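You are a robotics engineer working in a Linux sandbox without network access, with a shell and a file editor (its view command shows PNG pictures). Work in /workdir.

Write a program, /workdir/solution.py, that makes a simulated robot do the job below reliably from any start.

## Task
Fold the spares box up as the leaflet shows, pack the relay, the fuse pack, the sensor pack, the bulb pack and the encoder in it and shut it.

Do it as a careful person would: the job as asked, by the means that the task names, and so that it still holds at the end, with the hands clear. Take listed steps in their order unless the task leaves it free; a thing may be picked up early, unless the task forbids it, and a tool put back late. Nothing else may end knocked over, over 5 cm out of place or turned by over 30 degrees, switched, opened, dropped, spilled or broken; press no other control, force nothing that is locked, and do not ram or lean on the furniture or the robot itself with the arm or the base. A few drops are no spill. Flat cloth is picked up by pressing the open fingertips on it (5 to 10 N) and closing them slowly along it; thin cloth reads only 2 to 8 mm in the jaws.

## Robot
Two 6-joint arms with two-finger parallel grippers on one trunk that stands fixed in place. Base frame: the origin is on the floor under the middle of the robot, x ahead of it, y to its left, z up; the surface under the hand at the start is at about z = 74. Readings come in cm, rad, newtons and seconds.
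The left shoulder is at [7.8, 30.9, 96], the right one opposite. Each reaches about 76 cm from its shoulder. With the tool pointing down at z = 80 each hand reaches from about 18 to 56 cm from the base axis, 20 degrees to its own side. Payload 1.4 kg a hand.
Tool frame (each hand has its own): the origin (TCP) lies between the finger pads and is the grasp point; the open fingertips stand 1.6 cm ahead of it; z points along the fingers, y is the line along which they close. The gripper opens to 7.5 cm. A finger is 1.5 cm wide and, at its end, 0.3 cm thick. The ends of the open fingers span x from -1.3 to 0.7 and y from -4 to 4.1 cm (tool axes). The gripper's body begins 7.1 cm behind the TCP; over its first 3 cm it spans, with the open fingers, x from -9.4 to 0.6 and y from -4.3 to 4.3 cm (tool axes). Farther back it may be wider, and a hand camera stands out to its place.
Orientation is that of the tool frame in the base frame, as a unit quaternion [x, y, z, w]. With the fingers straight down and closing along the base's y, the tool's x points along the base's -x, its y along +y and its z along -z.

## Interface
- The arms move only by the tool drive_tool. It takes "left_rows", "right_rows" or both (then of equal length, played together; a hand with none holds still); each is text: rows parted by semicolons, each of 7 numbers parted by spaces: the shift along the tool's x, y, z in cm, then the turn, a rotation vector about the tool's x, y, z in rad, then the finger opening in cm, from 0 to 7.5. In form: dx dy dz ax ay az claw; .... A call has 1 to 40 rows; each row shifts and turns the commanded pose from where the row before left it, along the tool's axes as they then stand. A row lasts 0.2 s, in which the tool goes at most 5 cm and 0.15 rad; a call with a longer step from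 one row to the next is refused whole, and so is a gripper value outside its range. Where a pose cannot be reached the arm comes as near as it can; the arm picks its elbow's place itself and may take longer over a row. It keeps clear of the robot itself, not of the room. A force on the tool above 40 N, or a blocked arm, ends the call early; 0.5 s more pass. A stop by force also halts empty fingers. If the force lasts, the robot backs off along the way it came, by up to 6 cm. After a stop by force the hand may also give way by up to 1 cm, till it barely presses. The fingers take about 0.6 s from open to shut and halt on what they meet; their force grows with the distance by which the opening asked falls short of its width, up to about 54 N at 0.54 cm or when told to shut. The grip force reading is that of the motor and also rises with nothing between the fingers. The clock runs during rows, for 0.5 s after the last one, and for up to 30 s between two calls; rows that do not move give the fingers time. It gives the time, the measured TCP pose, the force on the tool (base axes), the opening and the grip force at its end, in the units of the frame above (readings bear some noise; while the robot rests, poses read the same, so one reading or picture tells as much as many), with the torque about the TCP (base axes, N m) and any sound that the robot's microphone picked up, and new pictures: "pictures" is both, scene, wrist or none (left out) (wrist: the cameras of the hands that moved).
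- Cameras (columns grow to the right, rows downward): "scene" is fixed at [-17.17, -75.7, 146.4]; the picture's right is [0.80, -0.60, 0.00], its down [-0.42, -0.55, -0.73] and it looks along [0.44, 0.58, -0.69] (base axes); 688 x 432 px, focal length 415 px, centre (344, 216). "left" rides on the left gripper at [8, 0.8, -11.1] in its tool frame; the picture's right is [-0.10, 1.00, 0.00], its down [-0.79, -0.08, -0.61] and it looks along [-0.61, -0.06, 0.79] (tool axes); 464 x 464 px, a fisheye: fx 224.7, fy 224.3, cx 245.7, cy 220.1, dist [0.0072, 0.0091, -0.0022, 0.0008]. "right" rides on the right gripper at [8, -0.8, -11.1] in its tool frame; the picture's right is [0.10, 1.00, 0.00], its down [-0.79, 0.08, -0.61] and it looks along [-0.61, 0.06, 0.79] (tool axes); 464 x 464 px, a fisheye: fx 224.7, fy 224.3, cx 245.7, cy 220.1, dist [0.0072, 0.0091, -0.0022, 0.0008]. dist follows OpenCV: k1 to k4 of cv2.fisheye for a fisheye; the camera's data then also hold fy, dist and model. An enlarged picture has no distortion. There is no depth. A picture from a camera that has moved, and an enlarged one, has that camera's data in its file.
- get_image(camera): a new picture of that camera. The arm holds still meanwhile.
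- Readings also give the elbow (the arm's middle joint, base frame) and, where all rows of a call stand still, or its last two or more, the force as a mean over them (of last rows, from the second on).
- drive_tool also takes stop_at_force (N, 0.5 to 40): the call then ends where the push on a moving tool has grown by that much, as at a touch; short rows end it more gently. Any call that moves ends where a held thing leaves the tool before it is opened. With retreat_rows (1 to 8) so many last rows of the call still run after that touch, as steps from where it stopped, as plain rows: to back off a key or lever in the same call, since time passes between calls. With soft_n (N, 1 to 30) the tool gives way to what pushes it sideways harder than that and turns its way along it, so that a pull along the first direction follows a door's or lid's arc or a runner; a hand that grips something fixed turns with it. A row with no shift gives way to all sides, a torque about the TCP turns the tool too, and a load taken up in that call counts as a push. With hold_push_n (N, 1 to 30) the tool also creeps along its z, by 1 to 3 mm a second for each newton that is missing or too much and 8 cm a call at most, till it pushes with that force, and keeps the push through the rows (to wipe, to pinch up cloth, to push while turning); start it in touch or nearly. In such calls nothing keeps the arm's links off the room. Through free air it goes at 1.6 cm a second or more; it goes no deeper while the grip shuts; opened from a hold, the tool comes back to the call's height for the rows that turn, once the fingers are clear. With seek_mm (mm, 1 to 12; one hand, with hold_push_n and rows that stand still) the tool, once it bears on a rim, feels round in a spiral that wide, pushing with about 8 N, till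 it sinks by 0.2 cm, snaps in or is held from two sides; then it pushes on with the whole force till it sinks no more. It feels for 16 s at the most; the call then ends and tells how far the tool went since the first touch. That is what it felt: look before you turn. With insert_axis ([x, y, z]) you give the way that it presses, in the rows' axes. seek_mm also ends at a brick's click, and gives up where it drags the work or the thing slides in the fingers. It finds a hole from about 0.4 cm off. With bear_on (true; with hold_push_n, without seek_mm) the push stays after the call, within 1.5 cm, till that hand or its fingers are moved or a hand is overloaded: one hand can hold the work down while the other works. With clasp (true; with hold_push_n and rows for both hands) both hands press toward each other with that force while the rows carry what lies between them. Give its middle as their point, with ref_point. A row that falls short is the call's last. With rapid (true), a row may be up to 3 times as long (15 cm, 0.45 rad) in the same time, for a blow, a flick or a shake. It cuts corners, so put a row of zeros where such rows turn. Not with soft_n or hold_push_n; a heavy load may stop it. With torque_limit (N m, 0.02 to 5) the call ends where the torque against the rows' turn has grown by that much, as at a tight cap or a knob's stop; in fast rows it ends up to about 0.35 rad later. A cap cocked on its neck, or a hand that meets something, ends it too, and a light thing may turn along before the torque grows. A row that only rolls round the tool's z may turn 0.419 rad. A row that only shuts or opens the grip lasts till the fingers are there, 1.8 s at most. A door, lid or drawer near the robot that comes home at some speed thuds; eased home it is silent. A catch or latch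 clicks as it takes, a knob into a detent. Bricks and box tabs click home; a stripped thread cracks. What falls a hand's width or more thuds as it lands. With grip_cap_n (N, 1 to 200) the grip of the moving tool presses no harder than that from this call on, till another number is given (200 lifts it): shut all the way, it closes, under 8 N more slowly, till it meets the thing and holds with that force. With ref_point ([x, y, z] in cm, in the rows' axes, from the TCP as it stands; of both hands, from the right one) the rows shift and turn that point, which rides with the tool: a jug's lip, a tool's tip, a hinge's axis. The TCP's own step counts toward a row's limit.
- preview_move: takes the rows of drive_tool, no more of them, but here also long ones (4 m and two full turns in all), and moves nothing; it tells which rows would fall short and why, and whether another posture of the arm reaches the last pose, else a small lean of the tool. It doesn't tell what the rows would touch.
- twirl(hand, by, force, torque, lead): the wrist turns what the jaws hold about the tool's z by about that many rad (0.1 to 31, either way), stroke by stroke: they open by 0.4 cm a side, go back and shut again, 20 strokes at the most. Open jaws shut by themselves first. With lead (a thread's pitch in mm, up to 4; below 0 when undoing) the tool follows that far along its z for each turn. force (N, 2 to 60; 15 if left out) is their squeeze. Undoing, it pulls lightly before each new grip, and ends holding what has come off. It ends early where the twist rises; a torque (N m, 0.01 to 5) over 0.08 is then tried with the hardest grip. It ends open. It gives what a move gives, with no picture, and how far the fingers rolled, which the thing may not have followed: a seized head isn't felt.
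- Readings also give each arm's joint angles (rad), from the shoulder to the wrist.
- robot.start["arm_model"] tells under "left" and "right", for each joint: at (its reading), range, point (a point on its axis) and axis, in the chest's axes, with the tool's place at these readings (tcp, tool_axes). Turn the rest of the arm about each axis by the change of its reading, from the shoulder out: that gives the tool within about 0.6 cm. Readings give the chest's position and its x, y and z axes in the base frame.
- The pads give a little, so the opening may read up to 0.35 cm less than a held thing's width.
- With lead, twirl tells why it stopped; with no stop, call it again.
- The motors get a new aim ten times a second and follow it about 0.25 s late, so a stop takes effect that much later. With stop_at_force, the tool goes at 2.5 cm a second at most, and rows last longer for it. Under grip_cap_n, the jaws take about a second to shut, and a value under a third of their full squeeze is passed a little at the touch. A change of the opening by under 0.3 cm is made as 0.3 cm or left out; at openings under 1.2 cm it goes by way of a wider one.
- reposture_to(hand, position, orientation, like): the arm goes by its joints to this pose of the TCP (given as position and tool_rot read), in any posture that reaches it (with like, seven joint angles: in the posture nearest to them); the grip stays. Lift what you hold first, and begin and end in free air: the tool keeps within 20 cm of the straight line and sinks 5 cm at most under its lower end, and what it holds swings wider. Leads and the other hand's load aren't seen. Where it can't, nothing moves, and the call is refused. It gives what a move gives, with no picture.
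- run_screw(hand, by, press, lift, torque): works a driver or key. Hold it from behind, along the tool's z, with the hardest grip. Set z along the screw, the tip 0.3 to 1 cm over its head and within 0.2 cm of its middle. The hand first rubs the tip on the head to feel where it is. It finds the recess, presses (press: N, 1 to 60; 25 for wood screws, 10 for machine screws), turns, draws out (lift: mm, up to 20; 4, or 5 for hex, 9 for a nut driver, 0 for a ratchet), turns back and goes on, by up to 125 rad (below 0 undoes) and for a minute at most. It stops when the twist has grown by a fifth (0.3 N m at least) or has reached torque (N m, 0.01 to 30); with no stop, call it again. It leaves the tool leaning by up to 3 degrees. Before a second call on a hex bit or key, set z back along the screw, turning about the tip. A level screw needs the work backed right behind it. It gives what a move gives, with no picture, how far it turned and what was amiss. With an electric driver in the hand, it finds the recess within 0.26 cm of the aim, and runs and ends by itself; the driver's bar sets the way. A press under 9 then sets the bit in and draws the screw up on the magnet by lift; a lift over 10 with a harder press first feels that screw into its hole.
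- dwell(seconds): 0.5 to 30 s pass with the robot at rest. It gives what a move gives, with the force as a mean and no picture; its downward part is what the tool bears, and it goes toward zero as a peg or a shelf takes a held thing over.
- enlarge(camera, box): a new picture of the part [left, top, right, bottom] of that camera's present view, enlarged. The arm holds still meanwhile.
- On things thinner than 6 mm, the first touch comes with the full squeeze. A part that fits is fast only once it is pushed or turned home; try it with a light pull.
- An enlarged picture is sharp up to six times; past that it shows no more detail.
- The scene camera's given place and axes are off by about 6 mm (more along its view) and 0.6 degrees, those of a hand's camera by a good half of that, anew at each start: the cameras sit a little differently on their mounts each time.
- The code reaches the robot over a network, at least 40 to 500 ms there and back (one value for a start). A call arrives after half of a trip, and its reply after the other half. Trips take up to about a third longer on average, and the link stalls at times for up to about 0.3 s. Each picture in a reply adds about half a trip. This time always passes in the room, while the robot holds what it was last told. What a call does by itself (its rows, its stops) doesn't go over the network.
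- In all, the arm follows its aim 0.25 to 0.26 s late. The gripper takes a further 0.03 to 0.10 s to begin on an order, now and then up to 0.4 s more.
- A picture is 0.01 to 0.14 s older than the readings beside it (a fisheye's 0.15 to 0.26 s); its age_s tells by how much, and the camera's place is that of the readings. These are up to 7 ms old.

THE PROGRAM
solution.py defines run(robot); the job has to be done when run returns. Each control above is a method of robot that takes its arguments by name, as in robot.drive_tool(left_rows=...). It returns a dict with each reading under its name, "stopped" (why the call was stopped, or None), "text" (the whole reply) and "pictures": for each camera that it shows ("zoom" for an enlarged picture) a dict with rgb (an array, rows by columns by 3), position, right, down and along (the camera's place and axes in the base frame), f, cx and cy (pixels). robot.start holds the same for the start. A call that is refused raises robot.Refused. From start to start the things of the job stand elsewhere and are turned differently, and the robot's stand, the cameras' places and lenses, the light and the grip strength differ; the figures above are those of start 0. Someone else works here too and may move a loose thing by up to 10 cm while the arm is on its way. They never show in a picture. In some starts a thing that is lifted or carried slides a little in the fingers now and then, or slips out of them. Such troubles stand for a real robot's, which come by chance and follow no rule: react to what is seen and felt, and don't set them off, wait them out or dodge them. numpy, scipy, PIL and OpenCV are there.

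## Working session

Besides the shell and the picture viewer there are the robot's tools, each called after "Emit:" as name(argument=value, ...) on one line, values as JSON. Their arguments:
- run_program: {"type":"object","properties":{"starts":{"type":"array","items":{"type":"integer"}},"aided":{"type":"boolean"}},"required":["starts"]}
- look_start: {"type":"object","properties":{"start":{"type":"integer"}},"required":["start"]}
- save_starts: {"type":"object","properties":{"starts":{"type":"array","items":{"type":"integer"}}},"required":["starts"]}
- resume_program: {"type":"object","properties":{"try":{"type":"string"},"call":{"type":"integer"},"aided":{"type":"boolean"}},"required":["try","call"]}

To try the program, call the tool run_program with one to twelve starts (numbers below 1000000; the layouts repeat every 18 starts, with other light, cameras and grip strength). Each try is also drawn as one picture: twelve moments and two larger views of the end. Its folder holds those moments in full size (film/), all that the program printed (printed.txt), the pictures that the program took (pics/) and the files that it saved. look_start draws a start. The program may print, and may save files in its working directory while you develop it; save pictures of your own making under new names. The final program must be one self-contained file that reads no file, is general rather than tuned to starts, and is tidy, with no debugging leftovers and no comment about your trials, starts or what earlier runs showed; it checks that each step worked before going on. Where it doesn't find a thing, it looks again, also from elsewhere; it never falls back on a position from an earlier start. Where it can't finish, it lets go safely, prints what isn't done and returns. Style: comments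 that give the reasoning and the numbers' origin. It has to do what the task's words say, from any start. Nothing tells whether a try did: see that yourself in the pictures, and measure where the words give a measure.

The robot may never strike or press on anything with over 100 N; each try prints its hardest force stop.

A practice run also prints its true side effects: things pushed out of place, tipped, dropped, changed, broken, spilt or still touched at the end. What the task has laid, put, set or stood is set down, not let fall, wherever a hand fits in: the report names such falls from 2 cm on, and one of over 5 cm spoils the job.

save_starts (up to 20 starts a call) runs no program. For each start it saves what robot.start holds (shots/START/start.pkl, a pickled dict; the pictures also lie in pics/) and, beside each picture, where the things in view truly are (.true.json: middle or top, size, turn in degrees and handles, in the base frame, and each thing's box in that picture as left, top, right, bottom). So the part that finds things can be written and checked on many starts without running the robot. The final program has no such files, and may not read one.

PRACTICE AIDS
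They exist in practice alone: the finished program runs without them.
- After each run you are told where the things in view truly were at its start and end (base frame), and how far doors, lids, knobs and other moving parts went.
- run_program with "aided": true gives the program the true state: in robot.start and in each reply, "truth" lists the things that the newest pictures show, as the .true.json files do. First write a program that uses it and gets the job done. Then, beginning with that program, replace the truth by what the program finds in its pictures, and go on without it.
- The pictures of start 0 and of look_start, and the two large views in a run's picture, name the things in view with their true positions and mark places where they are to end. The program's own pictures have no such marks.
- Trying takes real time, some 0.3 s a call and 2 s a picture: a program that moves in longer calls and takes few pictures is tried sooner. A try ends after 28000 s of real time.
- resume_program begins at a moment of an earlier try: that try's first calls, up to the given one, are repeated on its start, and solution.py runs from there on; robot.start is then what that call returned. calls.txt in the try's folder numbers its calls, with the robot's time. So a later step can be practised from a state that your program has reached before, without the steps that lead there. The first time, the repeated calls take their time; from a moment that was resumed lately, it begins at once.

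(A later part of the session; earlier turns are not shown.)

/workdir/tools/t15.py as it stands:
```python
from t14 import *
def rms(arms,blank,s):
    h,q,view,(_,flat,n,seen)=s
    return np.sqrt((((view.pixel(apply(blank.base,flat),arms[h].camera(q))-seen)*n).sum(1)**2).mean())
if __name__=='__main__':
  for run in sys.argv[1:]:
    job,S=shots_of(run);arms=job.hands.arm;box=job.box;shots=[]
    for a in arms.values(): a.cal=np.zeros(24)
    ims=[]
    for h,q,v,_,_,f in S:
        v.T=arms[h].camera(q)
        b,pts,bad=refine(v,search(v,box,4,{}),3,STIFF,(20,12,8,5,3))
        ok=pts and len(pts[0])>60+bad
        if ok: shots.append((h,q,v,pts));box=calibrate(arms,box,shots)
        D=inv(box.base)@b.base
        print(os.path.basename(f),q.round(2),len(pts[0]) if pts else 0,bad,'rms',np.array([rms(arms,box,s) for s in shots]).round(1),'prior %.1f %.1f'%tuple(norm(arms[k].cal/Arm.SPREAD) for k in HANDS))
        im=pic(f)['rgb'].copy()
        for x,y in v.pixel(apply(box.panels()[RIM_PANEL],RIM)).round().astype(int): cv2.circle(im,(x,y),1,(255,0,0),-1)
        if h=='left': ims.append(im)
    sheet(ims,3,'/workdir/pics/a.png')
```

```bash
cd /workdir; cat src/a_geom.py src/b_arm.py src/c_box.py src/d_see.py; cat tools/t14.py
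```

```text
import itertools
import re
from collections import Counter, namedtuple

import cv2
import numpy as np
from scipy import ndimage
from scipy.optimize import least_squares
from scipy.spatial import cKDTree
from scipy.spatial.distance import cdist
from scipy.spatial.transform import Rotation

# ---------------------------------------------------------------------------------------------------- geometry
# Lengths are in cm and angles in degrees, except joint angles (rad). Poses are 4 x 4 matrices, or stacks of them.
X, Y, Z = np.eye(3)
TABLE = 74.0
HANDS = ("left", "right")
OTHER = {"left": "right", "right": "left"}


class Failed(Exception):
    """A step that can't be done, with what is amiss."""


def first_of(results):
    return next(filter(None, results), None)


def norm(v):
    return np.linalg.norm(v, axis=-1)


def unit(v):
    return np.asarray(v, float) / norm(v)[..., None]


def cos(deg):
    return np.cos(np.radians(deg))


def sin(deg):
    return np.sin(np.radians(deg))


def atan(y, x):
    return np.degrees(np.arctan2(y, x))


def turn(axis, deg):
    k = np.cross(np.eye(3), unit(axis)[..., None, :])
    deg = np.asarray(deg, float)[..., None, None]
    return np.eye(3) + sin(deg) * k + (1 - cos(deg)) * (k @ k)


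def spin(rotvec):
    return Rotation.from_rotvec(rotvec).as_matrix()


def rotvec(R):
    return Rotation.from_matrix(R).as_rotvec()


def pose(R=np.eye(3), p=np.zeros(3)):
    T = np.zeros(np.broadcast_shapes(np.shape(R)[:-2], np.shape(p)[:-1]) + (4, 4))
    T[..., :3, :3], T[..., :3, 3], T[..., 3, 3] = R, p, 1
    return T


def rotate(R, v):
    return (R[..., :3, :3] @ np.asarray(v, float)[..., None])[..., 0]


def apply(T, p):
    return rotate(T, p) + T[..., :3, 3]


def inv(T):
    R = np.swapaxes(T[..., :3, :3], -1, -2)
    return pose(R, -rotate(R, T[..., :3, 3]))


def placed(R, at, point):
    """The pose with rotation R that puts its own `point` at `at`."""
    return pose(R, np.asarray(at, float) - rotate(R, point))


def about(point, axis, deg):
    return placed(turn(axis, deg), point, point)


def blend(A, B, t):
    t = np.asarray(t, float)[..., None]
    return pose(A[:3, :3] @ spin(t * rotvec(A[:3, :3].T @ B[:3, :3])), A[:3, 3] + t * (B[:3, 3] - A[:3, 3]))


def frame(z, x):
    """The rotation with this z axis whose x axis is as near to `x` as can be."""
    z = unit(z)
    x = unit(x - z * (x * z).sum(-1, keepdims=True))
    return np.stack([x, np.cross(z, x), z + 0 * x], -1)


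def raised(T, height):
    return pose(p=height * Z) @ T


def heading(T):
    return atan(T[..., 1, 0], T[..., 0, 0])


def wrapped(deg):
    return (deg + 180) % 360 - 180


# ---------------------------------------------------------------------------------------------------- the arms
TIP = np.array([0.0, 0.0, 1.6])        # middle of the fingertips' ends, in the tool frame
OPEN = 7.5
# Balls (x, y, z, radius; tool frame) that wrap a finger, with y counted from its pad, and the rest of the hand.
FINGER = np.array([[-.3, .15, .9, .6], [-.7, .5, -.9, 1.1], [-.7, 1, -3.4, 1.3], [-3.2, 1, -3.6, 1.3],
                   [-.8, 1.2, -6, 1.5], [-4.2, 1.2, -5.8, 1.5], [-8, 1.2, -5.6, 1.5]])
PALM = np.array([[-2, 2, -8.6, 2.7], [-2, -2, -8.6, 2.7], [-6.8, 2, -8.6, 2.7], [-6.8, -2, -8.6, 2.7],
                 [-4.4, 0, -13, 3.2], [-4.4, 0, -17, 3.4], [8.3, 1.2, -11.4, 1.9], [8.3, -1.2, -11.4, 1.9], [3.5, 0, -12.3, 1]])
TIPS = 4                               # the first four balls are the fingers' ends, which are meant to touch things


class Arm:
    """Kinematics of one arm, both as its motors read and, after calibration, as it truly stands."""
    # Upper arm, forearm, wrist link, shoulder offset, the forearm's built-in bend and the TCP as seen from the
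    # wrist's cross: all as they follow from the joint axes in robot.start["arm_model"].
    UPPER, FORE, LINK, OFFSET, BEND = 26.4, 25.22, 7.4, 2.0, 0.2403
    TCP = np.array([4.4, 0.0, 16.63])
    # N m per rad of each joint's servo: a push F needs the aim to lie J'F / stiffness beyond the contact.
    STIFFNESS = np.array([80.0, 80, 80, 10, 10, 10])
    LEAD = 12.5                        # the robot takes an arm that stays some 15 cm from its aim for blocked
    # Calibration: joint offsets, sag per cm of the hand's lever, shift and turn of the arm's foot and of the camera.
    # The spreads are what the robot's description allows (2 to 6 degrees at the hand, 3 mm at the camera).
    SPREAD = np.array([.04] * 6 + [0, 3e-4, 3e-4, 1.5e-3, 1e-3, 0] + [.3, .3, .5] + [.005] * 3 + [.35] * 3 + [.007] * 3) + 1e-9

    def __init__(self, start, hand):
        model = start["arm_model"][hand]
        s = -1.0 if hand == "left" else 1.0
        self.sign, self.zero = np.array([s, 1, 1, 1, -s, s]), np.array([0, 0, 0, 0, np.pi / 2, 0])
        self.foot = np.array([*model["point"][0][:2], model["point"][1][2] + start["chest position"][2]])
        ends = np.array([self.joints(np.array(model["range"])[:, i]) for i in (0, 1)])
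        self.low, self.high = ends.min(0), ends.max(0)
        self.mount = inv(self.read_pose(self.joints(start[hand + "_joint angles"]))) @ camera_pose(start["pictures"][hand])
        self.cal = np.zeros(24)

    def joints(self, reading):
        """The six real joints of a reading, whose third entry is always 0."""
        return (np.delete(np.asarray(reading, float), 2) - self.zero) * self.sign

    def chain(self, q):
        """The tool's pose, and a point and the axis of each joint."""
        q = np.moveaxis(np.asarray(q, float), -1, 0)[..., None]
        out, side = np.cos(q[0]) * X + np.sin(q[0]) * Y, np.cos(q[0]) * Y - np.sin(q[0]) * X
        way = lambda a: np.sin(a) * out + np.cos(a) * Z
        shoulder = self.foot + self.OFFSET * out
        elbow = shoulder + self.UPPER * way(q[1])
        wrist = elbow + self.FORE * way(q[1] + q[2] - self.BEND)
        d, e = way(q[1] + q[2] + q[3]), way(q[1] + q[2] + q[3] + np.pi / 2)
        cross = wrist + self.LINK * d
        z, y = np.cos(q[4]) * d + np.sin(q[4]) * side, np.cos(q[4]) * side - np.sin(q[4]) * d
        R = np.stack([np.cos(q[5]) * e + np.sin(q[5]) * y, np.cos(q[5]) * y - np.sin(q[5]) * e, z], -1)
        return (pose(R, cross + R @ self.TCP), np.stack([self.foot + 0 * z, shoulder, elbow, wrist, cross, cross], -2),
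                np.stack([Z + 0 * z, side, side, side, -e, z], -2))

    def read_pose(self, q):
        return self.chain(q)[0]

    def levers(self, q, point):
        """How far a point of the tool moves per rad of each joint."""
        T, points, axes = self.chain(q)
        return np.cross(axes, apply(T, point)[..., None, :] - points)

    def error(self, q):
        return self.cal[:6] + self.cal[6:12] * self.levers(q, PALM[4, :3])[..., 2]

    def shift(self):
        return placed(spin(self.cal[15:18]), self.foot + self.cal[12:15], self.foot)

    def true_pose(self, q):
        return self.shift() @ self.read_pose(q + self.error(q))

    def camera(self, q):
        return self.true_pose(q) @ self.mount @ pose(spin(self.cal[21:]), self.cal[18:21])

    def solve(self, T):
        """The readings at which the tool truly stands at T (elbow up); out of reach, the elbow bends backward."""
        T = inv(self.shift()) @ T
        x, z = T[..., :3, 0], T[..., :3, 2]
        w = apply(T, -self.TCP) - self.foot
        yaw = np.arctan2(w[..., 1:2], w[..., :1])
        out, side = np.cos(yaw) * X + np.sin(yaw) * Y, np.cos(yaw) * Y - np.sin(yaw) * X
        dot = lambda a, b: (a * b).sum(-1, keepdims=True)
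        swing, pitch = np.arcsin(np.clip(dot(z, side), -1, 1)), np.arctan2(dot(z, out), z[..., 2:]) % (2 * np.pi)
        d, e = np.sin(pitch) * out + np.cos(pitch) * Z, np.cos(pitch) * out - np.sin(pitch) * Z
        roll = np.arctan2(dot(x, np.cos(swing) * side - np.sin(swing) * d), dot(x, e))
        k = w - self.LINK * d - self.OFFSET * out
        c = (dot(k, k) - self.UPPER ** 2 - self.FORE ** 2) / (2 * self.UPPER * self.FORE)
        bend = np.where(c < 1, np.arccos(np.clip(c, -1, 1)), 1 - c)
        lift = np.arctan2(dot(k, out), k[..., 2:]) - np.arctan2(self.FORE * np.sin(bend), self.UPPER + self.FORE * np.cos(bend))
        q = np.concatenate([yaw, lift, bend + self.BEND, pitch - lift - bend - self.BEND, swing, roll], -1)
        return q - self.error(q)

    def room(self, q):
        """Degrees left to the nearest joint stop; an elbow within 15 degrees of straight counts as at its stop."""
        return np.degrees(np.minimum(np.minimum(q - self.low, self.high - q).min(-1), q[..., 2] - self.BEND - .26))

    def give(self, q, force, point):
        """What to add to the aim so that this point of the tool pushes with this force, or as hard as LEAD allows."""
        levers = self.levers(q, point)
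        lead = (levers * np.asarray(force)[..., None, :]).sum(-1) / 100 / self.STIFFNESS
        return lead / np.maximum(norm((levers * lead[..., None]).sum(-2)) / self.LEAD, 1)[..., None]

    def softness(self, q):
        """How far the aim lies from the fingertips for each newton that they push down with."""
        levers = self.levers(q, TIP)
        return norm((levers * levers[..., 2:] / 100 / self.STIFFNESS[:, None]).sum(-2))

    def balls(self, q, opening):
        """Centres and radii of balls that wrap the hand and the arm."""
        T, p, axes = self.chain(q + self.error(q))
        hand = np.vstack([np.stack([FINGER, FINGER * [1, -1, 1, 1]], 1).reshape(-1, 4), PALM])
        apart = np.r_[np.tile([.5, -.5], len(FINGER)), np.zeros(len(PALM))][:, None] * Y
        local = hand[:, :3] + np.asarray(opening, float)[..., None, None] * apart
        shoulder, elbow, wrist, cross = (p[..., i, :] for i in range(1, 5))
        # The motor of the fifth joint stands out 6 cm along that joint's axis.
        arm = [cross + 6.3 * axes[..., 4, :], .4 * cross + .6 * wrist + 3.5 * axes[..., 4, :]]
        arm += [wrist + t * (elbow - wrist) for t in (0, .25, .5, .75, 1)] + [elbow + t * (shoulder - elbow) for t in (.3, .6)]
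        centres = np.concatenate([apply(T[..., None, :, :], local), np.stack(arm, -2)], -2)
        return apply(self.shift(), centres), np.r_[hand[:, 3], 3.7, 3.2, 4, 4, 4, 4, 5, 4, 4]


# ---------------------------------------------------------------------------------------------------- the box
# The blank, measured on pictures of it, in the box's own frame: x toward its right side, y toward the lid, z up from
# the middle of the card. Each panel: parent, a point on its crease, the crease's axis, and its outline when flat.
CARD = 0.3


def _mirrored(half):
    return half + [(-x, y) for x, y in half[::-1]]


PANELS = {
    "base": (None, (0, 0), X, _mirrored([(9.65, -8.16), (9.65, 8.16)])),
    "front": ("base", (0, -8.16), -X, _mirrored([(9.8, -12.95), (9.8, -8.16)])),
    "top": ("front", (0, -12.95), -X, _mirrored([(9.4, -13.63), (9.4, -12.95)])),
    "inner": ("top", (0, -13.63), -X, _mirrored([(9.1, -18.3), (9.4, -13.63)])),
    "back": ("base", (0, 8.16), X, _mirrored([(9.65, 8.16), (9.65, 13.0)])),
    "lid": ("back", (0, 13.0), X, _mirrored([(9.25, 13.0), (9.25, 28.32)])),
    "flap": ("lid", (0, 28.32), X, _mirrored([(8.7, 28.32), (7.55, 32.3)])),
}
for _n, _s in (("right", 1), ("left", -1)):
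    for _name, _parent, _point, _axis, _outline in (
            ("side", "base", (9.65, 0), -_s * Y, [(9.65, -7.82), (14.48, -7.82), (14.48, 7.82), (9.65, 7.82)]),
            ("front ear", _n + " side", (0, -7.82), -X,
             [(10, -13.75), (13.3, -13.75), (14.27, -11.75), (14.27, -7.82), (10, -7.82)]),
            ("back ear", _n + " side", (0, 7.82), X, [(10, 7.82), (14.27, 7.82), (14.27, 11.4), (13.3, 13.35), (10, 13.35)]),
            ("wing", "lid", (9.17, 0), -_s * Y,
             [(9.17, 13.65), (10, 13.85), (11.2, 14.8), (12.4, 16.4), (13.2, 18), (13.2, 26.15), (9.17, 27.7)]),
            ("tab", "inner", (0, -18.3), -X, [(3.8, -18.6), (6.85, -18.6), (7.05, -18.3), (3.6, -18.3)])):
        PANELS[_n + " " + _name] = (_parent, (_s * _point[0], _point[1]), _axis, [(_s * x, y) for x, y in _outline][::_s])
NAMES = list(PANELS)
PARENT = [NAMES.index(p[0] or "base") for p in PANELS.values()]
PIVOT = np.array([(*p[1], 0) for p in PANELS.values()], float)
AXIS = np.array([p[2] for p in PANELS.values()])
OUTLINE = [np.array(p[3], np.float32) for p in PANELS.values()]
CARRIES = np.eye(len(NAMES), dtype=bool)            # [a, b]: panel b swings with the crease of panel a
for _k in range(len(NAMES) - 1, 0, -1):
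    CARRIES[PARENT[_k]] |= CARRIES[_k]


def _inside(k, points):
    """How deep flat points lie inside the (convex) outline of panel k."""
    a = OUTLINE[k]
    along = unit(np.roll(a, -1, 0) - a)
    inward = np.c_[-along[:, 1], along[:, 0]]
    return (points[..., :2] @ inward.T - (a * inward).sum(1)).min(-1)


def _samples():
    """Points 0.6 cm apart round each panel (panel, place, outward normal, is it a cut edge), and some on its face."""
    rim, face = [], []
    for k, corners in enumerate(OUTLINE):
        for a, b in zip(corners, np.roll(corners, -1, 0)):
            count, normal = max(1, int(norm(b - a) / .6)), unit([b[1] - a[1], a[0] - b[0]])
            for p in a + (np.arange(count)[:, None] + .5) / count * (b - a):
                joined = any(_inside(j, p + .05 * normal) > 0 for j in range(len(NAMES)) if k == PARENT[j] or j == PARENT[k])
                rim.append((k, *p, 0, *normal, 0, not joined))
        grid = np.stack(np.meshgrid(np.arange(-14.4, 15, 1.6), np.arange(-18, 33, 1.6)), -1).reshape(-1, 2)
        face += [(k, *p, 0) for p in np.vstack([grid[_inside(k, grid) > 0], corners])]
    rim, face = np.array(rim), np.array(face)
    return rim[:, 0].astype(int), rim[:, 1:4], rim[:, 4:7], rim[:, 7] > 0, face[:, 0].astype(int), face[:, 1:]


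RIM_PANEL, RIM, RIM_NORMAL, RIM_CUT, FACE_PANEL, FACE = _samples()


class Box:
    """Where the box's base lies, and the angle of each crease (0 flat, 90 as in the finished box)."""

    def __init__(self, base, angles=None):
        self.base, self.angles = base, np.zeros(len(NAMES)) if angles is None else np.array(angles, float)

    def __getitem__(self, names):
        """The angle of a crease, or the sum for several that are parted by commas."""
        return sum(self.angles[NAMES.index(name)] for name in names.split(","))

    def bent(self, angles):
        return Box(self.base, [angles.get(n, a) for n, a in zip(NAMES, self.angles)])

    def moved(self, dx, dy, deg):
        return Box(pose(p=(dx, dy, 0)) @ about(self.base[:3, 3], Z, deg) @ self.base, self.angles)

    def panels(self):
        """For each panel, the pose that takes its flat outline to where it is now."""
        T = about(PIVOT, AXIS, self.angles)
        T[0] = self.base
        for k in range(1, len(NAMES)):
            T[k] = T[PARENT[k]] @ T[k]
        return T

    def point(self, name, flat):
        return apply(self.panels()[NAMES.index(name)], flat)

    def cloud(self, without=()):
        keep = ~np.isin(FACE_PANEL, [NAMES.index(n) for n in without])
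        return apply(self.panels()[FACE_PANEL[keep]], FACE[keep])
< truncated lines 330-378 >
...ntre = np.array([picture["cx"], picture["cy"]]) - .5
        self.lens = [*picture["dist"][::-1], 1] if picture.get("model") == "fisheye" else None
        rgb = cv2.GaussianBlur(np.asarray(picture["rgb"], np.float32), (0, 0), .7)
        table = warmth(rgb) < -.1
        if table.sum() > 1000:                       # the table's blue serves as the white balance
            rgb *= np.float32([78, 104, 133]) / np.median(rgb[table], 0)
        self.rgb, self.warm, self.light = rgb, warmth(rgb), rgb.mean(-1)
        self.green = (rgb[..., 1] - (rgb[..., 0] + rgb[..., 2]) / 2) / (rgb.sum(-1) + 60)
        arms = np.zeros(self.light.shape, np.uint8)
        for centre, px, radius in zip(apply(inv(T), centres), self.pixel(centres), radii):
            if centre[2] > 0 and norm(centre) > radius + 1:
                size = np.arcsin(min(radius / norm(centre), .9)) if self.lens else radius / centre[2]
                cv2.circle(arms, tuple(px.astype(int)), int(self.focal[0] * size), 1, -1)
        # Grey is floor or leaflet, unless an arm may be there; then it says nothing, like the fisheye's black corners.
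        self.blind = (arms > 0) & (abs(self.warm) < .06) | (self.light < 8)
        card = np.clip((self.warm - .03) / .03, 0, 1) * (self.warm < .22) * (self.light < 225)
        blue = np.clip((-self.warm - .05) / .04, 0, 1)
        self.evidence = (card - np.maximum(blue, .6 * (self.warm < .02)) * ~self.blind).astype(np.float32)
        # A cut edge shows its flutes as a dark line on the card.
        closed = cv2.morphologyEx(self.light, cv2.MORPH_CLOSE, np.ones((9, 9), np.uint8))
        amid = cv2.blur(card.astype(np.float32), (11, 11))
        self.line = cv2.GaussianBlur(np.clip(1 - self.light / (closed + 1), 0, .5) * (amid > .7), (0, 0), 1.3)
        # At a panel's edge the colour steps by some 5 % a pixel; on bare card it changes by 1 %.
        slope = norm(np.stack([*np.gradient(np.log(self.light + 10)), *np.gradient(3 * self.warm)], -1))
        free = cv2.dilate(self.blind.astype(np.uint8), np.ones((5, 5))) == 0
        self.step = cv2.GaussianBlur((np.minimum(slope, .08) - .025) * (amid > .25) * free, (0, 0), 1.5)

    def pixel(self, points, T=None):
        d = apply(inv(self.T if T is None else T), points)
        if self.lens is None:
            return self.centre + self.focal * d[..., :2] / np.maximum(d[..., 2:], 1e-2)
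        r = norm(d[..., :2])[..., None] + 1e-9
        angle = np.arctan2(r, d[..., 2:])
        return self.centre + self.focal * d[..., :2] / r * angle * np.polyval(self.lens, angle ** 2)

    def ray(self, px):
        m = (np.asarray(px, float) - self.centre) / self.focal
        depth = np.ones_like(m[..., :1])
        if self.lens is not None:
            angle = r = norm(m)[..., None] + 1e-9
            for _ in range(5):
                angle = r / np.polyval(self.lens, angle ** 2)
            m, depth = m / r * np.sin(angle), np.cos(angle)
        return rotate(self.T, unit(np.concatenate([m, depth], -1)))

    def at_height(self, rays, z):
        return self.T[:3, 3] + rays * (z - self.T[2, 3]) / np.minimum(rays[..., 2:], -1e-3)

    def edges(self, box):
        """The box's rim points that are not hidden by it: their numbers, flat places, normals in the picture and
        lengths in pixels, whether they have the background behind them, and whether they show a raised cut edge."""
        T = box.panels()[RIM_PANEL]
        p, out, up = apply(T, RIM), rotate(T, RIM_NORMAL), T[:, :3, 2]
        eye = self.T[:3, 3]
        px = self.pixel(p)
        along = self.pixel(p + .05 * np.cross(up, out)) - px
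        n = unit(np.c_[along[:, 1], -along[:, 0]] + 1e-9)
        n *= np.sign(((self.pixel(p + .05 * out) - px) * n).sum(1) + 1e-9)[:, None]
        # Of the card's two faces, the one that reaches farther out in the picture makes the outline.
        face = np.sign(((self.pixel(p + .05 * up) - px) * n).sum(1)) * CARD / 2
        outer = self.pixel(p + face[:, None] * up)
        far = box.hit(eye, unit(p - eye))
        far[RIM_PANEL, np.arange(len(p))] = np.inf
        shown = np.flatnonzero(far.min(0) > norm(p - eye) - .5)
        clear = np.all([np.isinf(box.hit(eye, self.ray(outer + k * n), .1)).all(0) for k in (3.5, 7)], 0)
        line = ~clear & RIM_CUT & ((unit(eye - p) * out).sum(1) > .25) & (apply(inv(box.base), p)[:, 2] > 1)
        flat = RIM + (face * ~line)[:, None] * Z
        return shown, flat[shown], n[shown], norm(along)[shown] * .6 / .05, clear[shown], line[shown]

    def agreement(self, box, inner=False):
        """Card-coloured pixels inside the box's outline less the table-coloured ones; with `inner`, also the steps
        of light along its cut edges, a full one weighing as much as a band of card 9 pixels wide."""
        px = self.pixel(apply(box.panels()[RIM_PANEL], RIM))
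        mask = filled(self.light.shape, [px[RIM_PANEL == k] for k in range(len(NAMES))])
        score = cv2.sumElems(self.evidence * mask)[0]
        if inner:
            index, _, _, length, _, _ = self.edges(box)
            score += 150 * (sample(self.step, px[index]) * length)[RIM_CUT[index]].sum()
        return score

    def match(self, box, reach):
        """For each expected edge point, the pixel of the likeliest real edge within `reach` pixels across it."""
        index, flat, n, _, clear, line = self.edges(box)
        px = self.pixel(apply(box.panels()[RIM_PANEL[index]], flat))
        keep = (clear | line) & (sample(self.light, px) > 8)
        index, flat, n, line, px = index[keep], flat[keep], n[keep], line[keep], px[keep]
        if len(index) < 10:
            return index[:0], flat[:0], n[:0], n[:0], 0
        steps = np.arange(-reach - 3, reach + 3.01, .5)
        path = px[:, None] + steps[:, None] * n[:, None]
        warm, evidence, dark = sample(self.warm, path), sample(self.evidence, path), sample(self.line, path)
        border = (warm[:, 4:-8] - warm[:, 8:-4]) * (evidence[:, :-12] > .3) * (evidence[:, 12:] < -.3)
        strength = np.where(line[:, None], dark[:, 6:-6] - .04, border) * np.exp(-.3 * (steps[6:-6] / reach) ** 2)
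        best = strength.argmax(1)
        rows, mid = np.arange(len(best)), np.clip(best, 1, strength.shape[1] - 2)
        before, peak, after = (strength[rows, mid + k] for k in (-1, 0, 1))
        offset = steps[6:-6][best] + .5 * np.clip(.5 * (before - after) / np.minimum(before - 2 * peak + after, -1e-6), -.5, .5)
        found = (peak > .04) & (best == mid)
        # An outline point counts as refuted where the picture shows only card, or only table, on both sides of it.
        inner, outer = evidence[:, len(steps) // 2 - 6], evidence[:, len(steps) // 2 + 6]
        refuted = ~line & ~found & ((inner < -.5) | (outer > .5))
        return index[found], flat[found], n[found], (px + offset[:, None] * n)[found], refuted.sum()


def shifted(view, box, slack, unknown):
    """The box moved by up to `slack` cm, and by 4 degrees for each of them, to where its outline has card inside it
    and table outside. Panels that swing with the `unknown` creases are left out."""
    known = ~CARRIES[[NAMES.index(n) for n in unknown]].any(0)
    steps = np.array(list(itertools.product(np.linspace(-1, 1, 11), repeat=3)))
    while slack > .6:
        index, flat, n, _, clear, _ = view.edges(box)
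        use = clear & known[RIM_PANEL[index]]
        if use.sum() < 20:
            break
        p = apply(box.panels()[RIM_PANEL[index]], flat)[use][::2]
        across = unit(view.ray(view.pixel(p) + n[use][::2]) - view.ray(view.pixel(p))) * max(slack / 5, .3)
        moves = placed(turn(Z, 4 * slack * steps[:, 2]), box.base[:3, 3] + slack * steps * [1, 1, 0], box.base[:3, 3])
        inner, outer = (sample(view.evidence, view.pixel(apply(moves[:, None], p + s * across))) for s in (-1, 1))
        # Of places that fit alike, the nearest is taken.
        score = (np.minimum(inner, -outer) + .3 * (inner - outer)).sum(1) - 2 * norm(steps) ** 2
        box, slack = Box(moves[score.argmax()] @ box.base, box.angles), slack / 3
    return box


def swung(view, box, ranges, step):
    """The box with each of the creases, in turn, at the angle in its range that fits best, or at the nearest of those
    that fit alike. A key of `ranges` may name several creases, parted by commas, that bend alike."""
    for names, (low, high) in ranges.items():
        tries = [box.bent(dict.fromkeys(names.split(","), a)) for a in np.linspace(low, high, int((high - low) / step) + 2)]
        box = max(tries, key=lambda b: view.agreement(b, True) - .4 * abs(b[names] - box[names]))
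    return box


def decided(view, box, ranges):
    """Whether each of these creases fits clearly better as it is than at any angle that is 25 degrees or more away.
    One that is hidden or seen edge-on fits alike at many; 60 is what a strip of card 8 pixels square counts for."""
    others = [box.bent(dict.fromkeys(names.split(","), a)) for names, ends in ranges.items()
              for a in np.linspace(*ends, 14) if abs(a * len(names.split(",")) - box[names]) > 25]
    return view.agreement(box, True) > 60 + max((view.agreement(other, True) for other in others), default=-np.inf)


def search(view, box, slack, ranges):
    """Coarse fit of the box's place and of the angles in `ranges`."""
    box = shifted(view, box, slack, [n for names in ranges for n in names.split(",")])
    if len(ranges) == 2:                   # two creases may hide each other's error, so all their pairs are tried
        grids = [[dict.fromkeys(names.split(","), a) for a in np.linspace(*ends, 9)] for names, ends in ranges.items()]
        box = max((box.bent({**a, **b}) for a, b in itertools.product(*grids)), key=view.agreement)
    box = swung(view, box, ranges, 4)
    for step in (.4, .2):
        for _ in range(8):
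            best = max([box] + [box.moved(*(s * step * e * [1, 1, 3])) for e in np.eye(3) for s in (1, -1)], key=view.agreement)
            if best is box:
                break
            box = best
    return swung(view, box, ranges, 3)


def refine(view, box, lift, spread, reaches=(10, 6, 4, 3)):
    """Fine fit to the edges. `lift` (cm) and `spread` (degrees, for each crease) say how far the box may seem to be
    off the table and its creases off their known angles. Returns the box, the edge points that agree with it and
    the number that don't."""
    known = box.angles
    weight = 1 / np.r_[5, 5, lift, lift * 2, lift * 2, 15, spread[1:]] ** 2
    for reach in reaches:
        index, flat, n, seen, refuted = view.match(box, reach)
        if len(index) < 15:
            return box, None, refuted
        for _ in range(3):
            T = box.panels()
            p = apply(T[RIM_PANEL[index]], flat)
            miss = ((view.pixel(p) - seen) * n).sum(1)
            slope = np.stack([((view.pixel(p + .01 * e) - seen) * n).sum(1) - miss for e in np.eye(3)], 1) / .01
            axes = np.vstack([np.eye(3), rotate(T, AXIS)[1:]])
            pivots = np.vstack([np.tile(T[0, :3, 3], (3, 1)), apply(T, PIVOT)[1:]])
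            swings = (np.cross(axes, p[:, None] - pivots) * slope[:, None]).sum(-1) * np.radians(1)
            J = np.c_[slope, swings * np.vstack([np.ones((3, len(p))), CARRIES[1:, RIM_PANEL[index]]]).T]
            # Neighbouring points share their errors, so each counts as good to 2 pixels only.
            w = .25 / (1 + (3 * miss / reach) ** 2) ** 2
            off = np.r_[0, 0, T[0, 2, 3] - TABLE - CARD / 2, np.degrees([-T[0, 1, 2], T[0, 0, 2]]), 0, (box.angles - known)[1:]]
            x = -np.linalg.solve(J.T @ (J * w[:, None]) + np.diag(weight), J.T @ (w * miss) + weight * off)
            box = Box(pose(spin(np.radians(x[3:6])) @ T[0, :3, :3], T[0, :3, 3] + x[:3]), box.angles + np.r_[0, x[6:]])
    good = abs(miss) < 1.5
    return box, (index[good], flat[good], n[good], seen[good]), refuted + (~good).sum()


# The table is mapped in cells of 0.5 cm, over all that the arms can reach.
CELL, CORNER = 0.5, np.array([-10.0, -90.0])
GRID = np.stack([*np.meshgrid(*(c + CELL * np.arange(n) for c, n in zip(CORNER, (220, 320))), indexing="ij"),
                 np.full((220, 320), TABLE)], -1)


def lookup(field, points):
    cell = np.clip(np.round((points[..., :2] - CORNER) / CELL).astype(int), 0, np.array(field.shape) - 1)
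    return field[cell[..., 0], cell[..., 1]]


def find_blank(views):
    """The flat blank: where its shape covers the most card and the least table, tried every cm and 4 degrees."""
    seen = sum(sample(v.evidence, v.pixel(GRID[::2, ::2])) for v in views).astype(np.float32)
    best = -np.inf
    for yaw in range(0, 360, 4):
        shape = filled((73, 73), [(corners @ turn(Z, yaw)[:2, :2].T + 36)[:, ::-1] for corners in OUTLINE])
        # Card just outside the outline speaks against a place, too.
        score = cv2.filter2D(seen, -1, 2 * shape - cv2.dilate(shape, np.ones((5, 5))), borderType=cv2.BORDER_CONSTANT)
        cell = np.unravel_index(score.argmax(), score.shape)
        if score[cell] > best:
            best, box = score[cell], Box(pose(turn(Z, yaw), GRID[::2, ::2][cell] + CARD / 2 * Z))
    return box, best
from ck import *
def shots_of(run):
    job=job_at(run,'s1');arms=job.hands.arm;S=[]
    for f in sorted(glob.glob('/workdir/runs/%s/pics/*.png'%run))[6:]:
        cam=f.split('_')[-1][:-4];p=pic(f)
        if cam=='scene': break
        a=arms[cam];cal=a.cal;a.cal=0*cal;q=a.solve(camera_pose(p)@inv(a.mount));a.cal=cal
        c,r=a.balls(q,OPEN);v=View(p,a.camera(q),c,r+.5)
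        b,pts,bad=refine(v,search(v,job.box,4,{}),3,STIFF,(20,12,8,5,3))
        S.append((cam,q,v,pts,bad,f))
    return job,S
def cov(job,shots):
    arms=job.hands.arm;blank=job.box
    x0=np.r_[arms["left"].cal/Arm.SPREAD,arms["right"].cal/Arm.SPREAD,0,0,0]
    def misses(x):
        arms["left"].cal,arms["right"].cal=x[:48].reshape(2,24)*Arm.SPREAD
        base=blank.moved(*x[48:]).base
        px=[((view.pixel(apply(base,flat),arms[h].camera(q))-seen)*n).sum(1) for h,q,view,(_,flat,n,seen) in shots]
        return np.r_[np.concatenate(px)/2,x[:48],x[48:]/[2,2,4]]
    r=misses(x0);J=np.stack([(misses(x0+1e-4*e)-r)/1e-4 for e in np.eye(51)],1);misses(x0)
    return x0,np.linalg.inv(J.T@J),r
def tipsd(job,x0,C,h,p):
    a=job.hands.arm[h];q=a.solve(placed(frame(-Z,-X),p,TIP));k=0 if h=='left' else 24
    def f(x):
        a.cal=x[k:k+24]*Arm.SPREAD;return apply(inv(job.box.moved(*x[48:]).base)@a.true_pose(q),TIP)
    y=f(x0);J=np.stack([(f(x0+1e-4*e)-y)/1e-4 for e in np.eye(51)],1);f(x0)
    return np.sqrt(np.diag(J@C@J.T))
if __name__=='__main__':
  for run in sys.argv[1:]:
    job,S=shots_of(run);good=[s[:4] for s in S if s[3] and len(s[3][0])>60+s[4]]
    x0,C,r=cov(job,good)
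    print(run,' '.join('%s%d/%d'%(s[0][0],len(s[3][0]) if s[3] else 0,s[4]) for s in S),'rms %.2f'%(2*r[:-51].std()),'prior L %.1f R %.1f'%(norm(x0[:24]),norm(x0[24:48])),'sd L',tipsd(job,x0,C,'left',[38,-5,74]),'R',tipsd(job,x0,C,'right',[38,-15,74]))
```

View /workdir/pics/a.png

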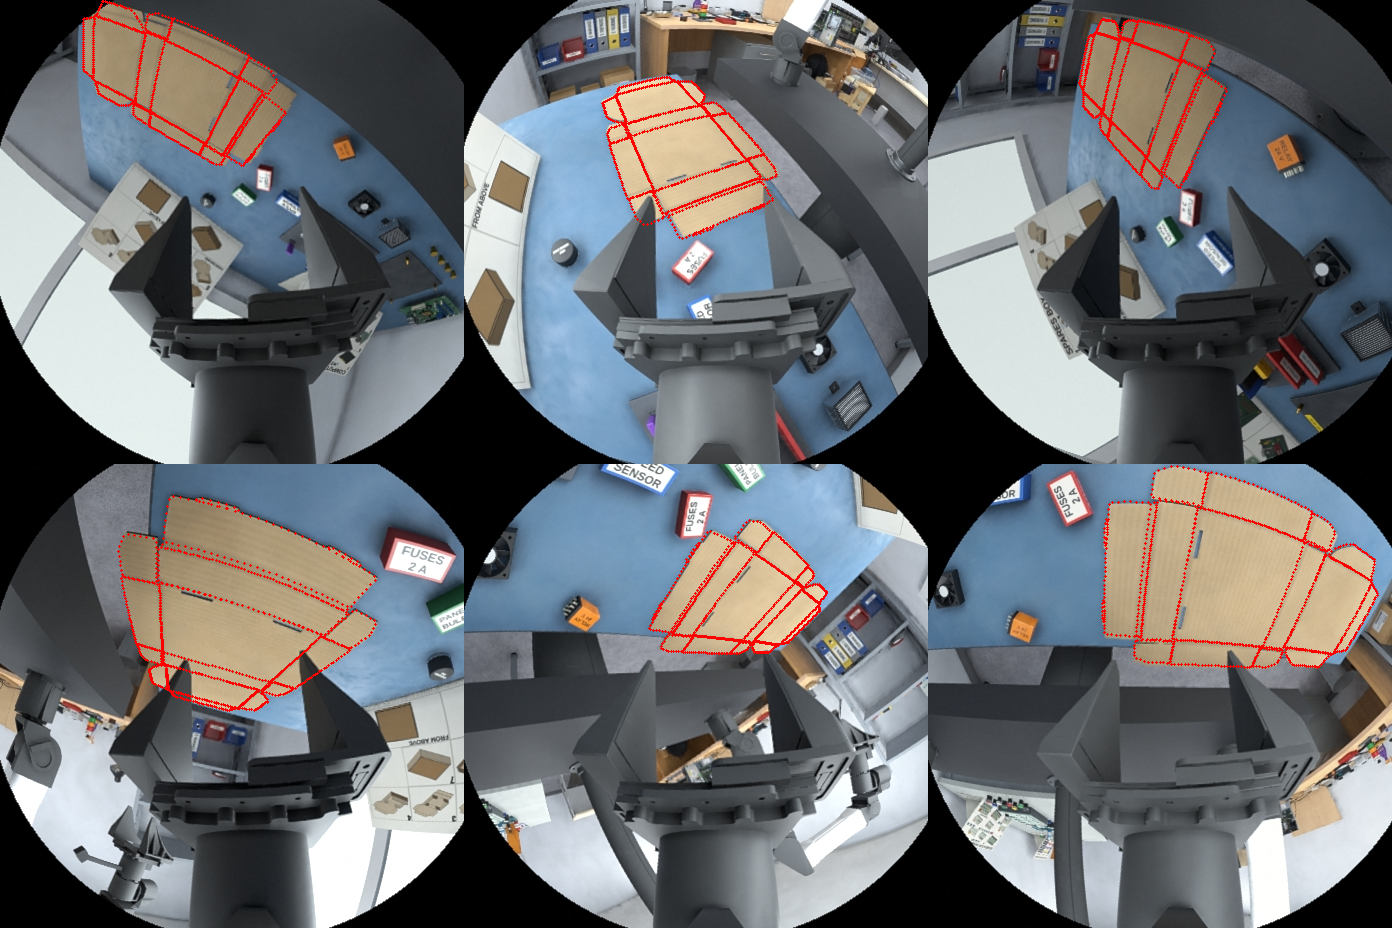

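```bash
cd /workdir/tools; export OMP_NUM_THREADS=1 OPENBLAS_NUM_THREADS=1; (time python t15.py 050_start14 050_start13 050_start1 2>&1 | grep -v "^0[0-2]" | cut -c1-200) 
```

```text
030_right.png [-1.16 -0.33  2.3   1.3   0.46  1.33] 226 3 rms [0.7 2.5 0.7 0.7 0.5 0.5] prior 0.0 8.1
033_right.png [ 0.89  0.1   2.03  1.31 -0.53  1.54] 190 60 rms [0.6 2.7 0.5 0.7 0.5 0.5 0.7] prior 0.0 8.6
037_left.png [-1.26  0.15  1.52  1.1   0.27 -1.82] 150 78 rms [0.6 2.7 0.5 0.7 0.5 0.5 0.7 1. ] prior 6.2 9.6
040_left.png [-0.36  0.99  1.19  1.32 -1.17 -1.39] 226 5 rms [0.6 2.7 0.5 0.7 0.5 0.5 0.7 2.  1.1] prior 13.6 8.9
042_left.png [-0.52 -0.11  2.54  0.03 -0.61 -1.24] 235 11 rms [0.6 2.7 0.5 0.7 0.5 0.5 0.7 3.2 1.1 1. ] prior 15.1 8.6
046_left.png [-0.98  0.65  1.5   0.47 -0.28  0.06] 138 26 rms [0.6 2.7 0.5 0.7 0.5 0.5 0.7 3.5 1.1 1.2 0.5] prior 14.1 8.7
058_left.png [-0.68  0.11  1.99  0.59 -0.58  1.66] 214 7 rms [0.6 2.7 0.5 0.7 0.5 0.5 0.7 4.2 1.  1.2 1.6 1.3] prior 13.1 8.7
061_left.png [-1.11  0.77  0.96  1.23 -0.19  1.75] 231 11 rms [0.6 2.7 0.5 0.7 0.5 0.5 0.7 4.3 0.9 1.4 1.1 1.7 1.2] prior 15.3 8.7
031_right.png [ 0.65 -0.24  2.14  0.9  -0.4   1.85] 232 3 rms [0.4 0.3 0.4 0.4 0.5 0.5 0.3 0.4] prior 0.0 3.6
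035_left.png [-0.21  1.06  1.01  1.05 -1.11 -1.85] 235 3 rms [0.4 0.3 0.4 0.4 0.5 0.5 0.3 0.4 0.4] prior 0.8 3.6
039_left.png [-1.04  0.39  1.91  0.23  0.3  -1.85] 197 5 rms [0.4 0.3 0.4 0.4 0.5 0.5 0.3 0.4 0.4 0.3] prior 1.8 3.6
042_left.png [-0.45  0.15  2.84 -0.84 -0.41 -1.85] 204 6 rms [0.4 0.3 0.4 0.4 0.5 0.5 0.3 0.4 0.4 0.3 0.5] prior 2.0 3.6
045_left.png [-0.99  1.04  0.81  1.01  0.38 -1.76] 150 4 rms [0.4 0.3 0.4 0.4 0.5 0.5 0.3 0.4 0.4 0.3 0.5 0.3] prior 2.6 3.6
048_left.png [-0.49  0.42  1.51  0.85 -0.45 -0.4 ] 248 7 rms [0.4 0.3 0.4 0.4 0.5 0.5 0.3 0.4 0.4 0.3 0.5 0.3 0.4] prior 2.7 3.6
051_left.png [-1.21  0.09  2.22  0.15  0.71  1.45] 191 4 rms [0.4 0.3 0.4 0.4 0.5 0.5 0.3 0.4 0.5 0.3 0.4 0.4 0.5 0.4] prior 3.2 3.6
054_left.png [-1.33  0.86  0.9   1.25  0.69  1.59] 236 1 rms [0.4 0.3 0.4 0.4 0.5 0.5 0.3 0.4 0.5 0.3 0.4 0.4 0.5 0.4 0.3] prior 3.7 3.6
057_left.png [-0.56  0.98  0.85  1.07 -0.63  1.66] 223 20 rms [0.4 0.3 0.4 0.4 0.5 0.5 0.3 0.4 0.5 0.4 0.5 0.4 0.5 0.5 0.4 0.4] prior 3.6 3.6
030_right.png [-0.71 -0.13  2.02  1.25  0.63  1.82] 238 0 rms [0.4 0.6 0.5 0.6 0.4 0.5 0.4] prior 0.0 4.6
033_right.png [ 0.01 -0.05  2.76 -0.19  0.11  1.88] 138 10 rms [0.5 0.7 0.5 0.6 0.5 0.5 0.4 0.6] prior 0.0 4.1
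037_left.png [-1.08  0.97  0.83  1.2   0.59 -1.83] 138 12 rms [0.5 0.7 0.5 0.6 0.5 0.6 0.4 0.6 0.2] prior 1.4 4.2
041_left.png [-0.2   1.02  0.98  1.33 -1.02 -1.59] 247 5 rms [0.5 0.7 0.5 0.6 0.5 0.5 0.4 0.6 0.2 0.3] prior 2.0 4.2
044_left.png [-0.41  0.09  2.72 -0.53 -0.64 -1.44] 249 8 rms [0.5 0.7 0.5 0.6 0.5 0.5 0.4 0.6 0.2 0.4 0.4] prior 2.3 4.2
047_left.png [-0.57  0.21  1.78  0.73 -0.43 -0.48] 234 1 rms [0.5 0.7 0.5 0.6 0.5 0.5 0.4 0.6 0.2 0.4 0.4 0.4] prior 2.3 4.2
050_left.png [-1.13  0.88  0.76  1.31  0.49  1.25] 185 6 rms [0.5 0.7 0.5 0.6 0.5 0.5 0.4 0.6 0.3 0.5 0.4 0.4 0.3] prior 2.6 4.2
053_left.png [-1.51  0.29  1.8   0.78  0.64  1.78] 250 2 rms [0.5 0.7 0.5 0.6 0.5 0.5 0.4 0.6 0.4 0.5 0.4 0.4 0.3 0.4] prior 3.0 4.2
056_left.png [-0.68  0.73  1.54  0.44 -0.48  1.8 ] 208 7 rms [0.5 0.7 0.5 0.6 0.5 0.5 0.4 0.6 0.7 0.4 0.4 0.5 0.4 0.4 0.4] prior 3.1 4.2
058_left.png [-0.68  0.03  2.57 -0.32 -0.33  1.84] 237 11 rms [0.5 0.7 0.5 0.6 0.5 0.5 0.4 0.6 0.7 0.4 0.4 0.5 0.4 0.4 0.4 0.3] prior 3.3 4.2
real	1m20.129s
user	1m18.417s
sys	0m1.540s
```

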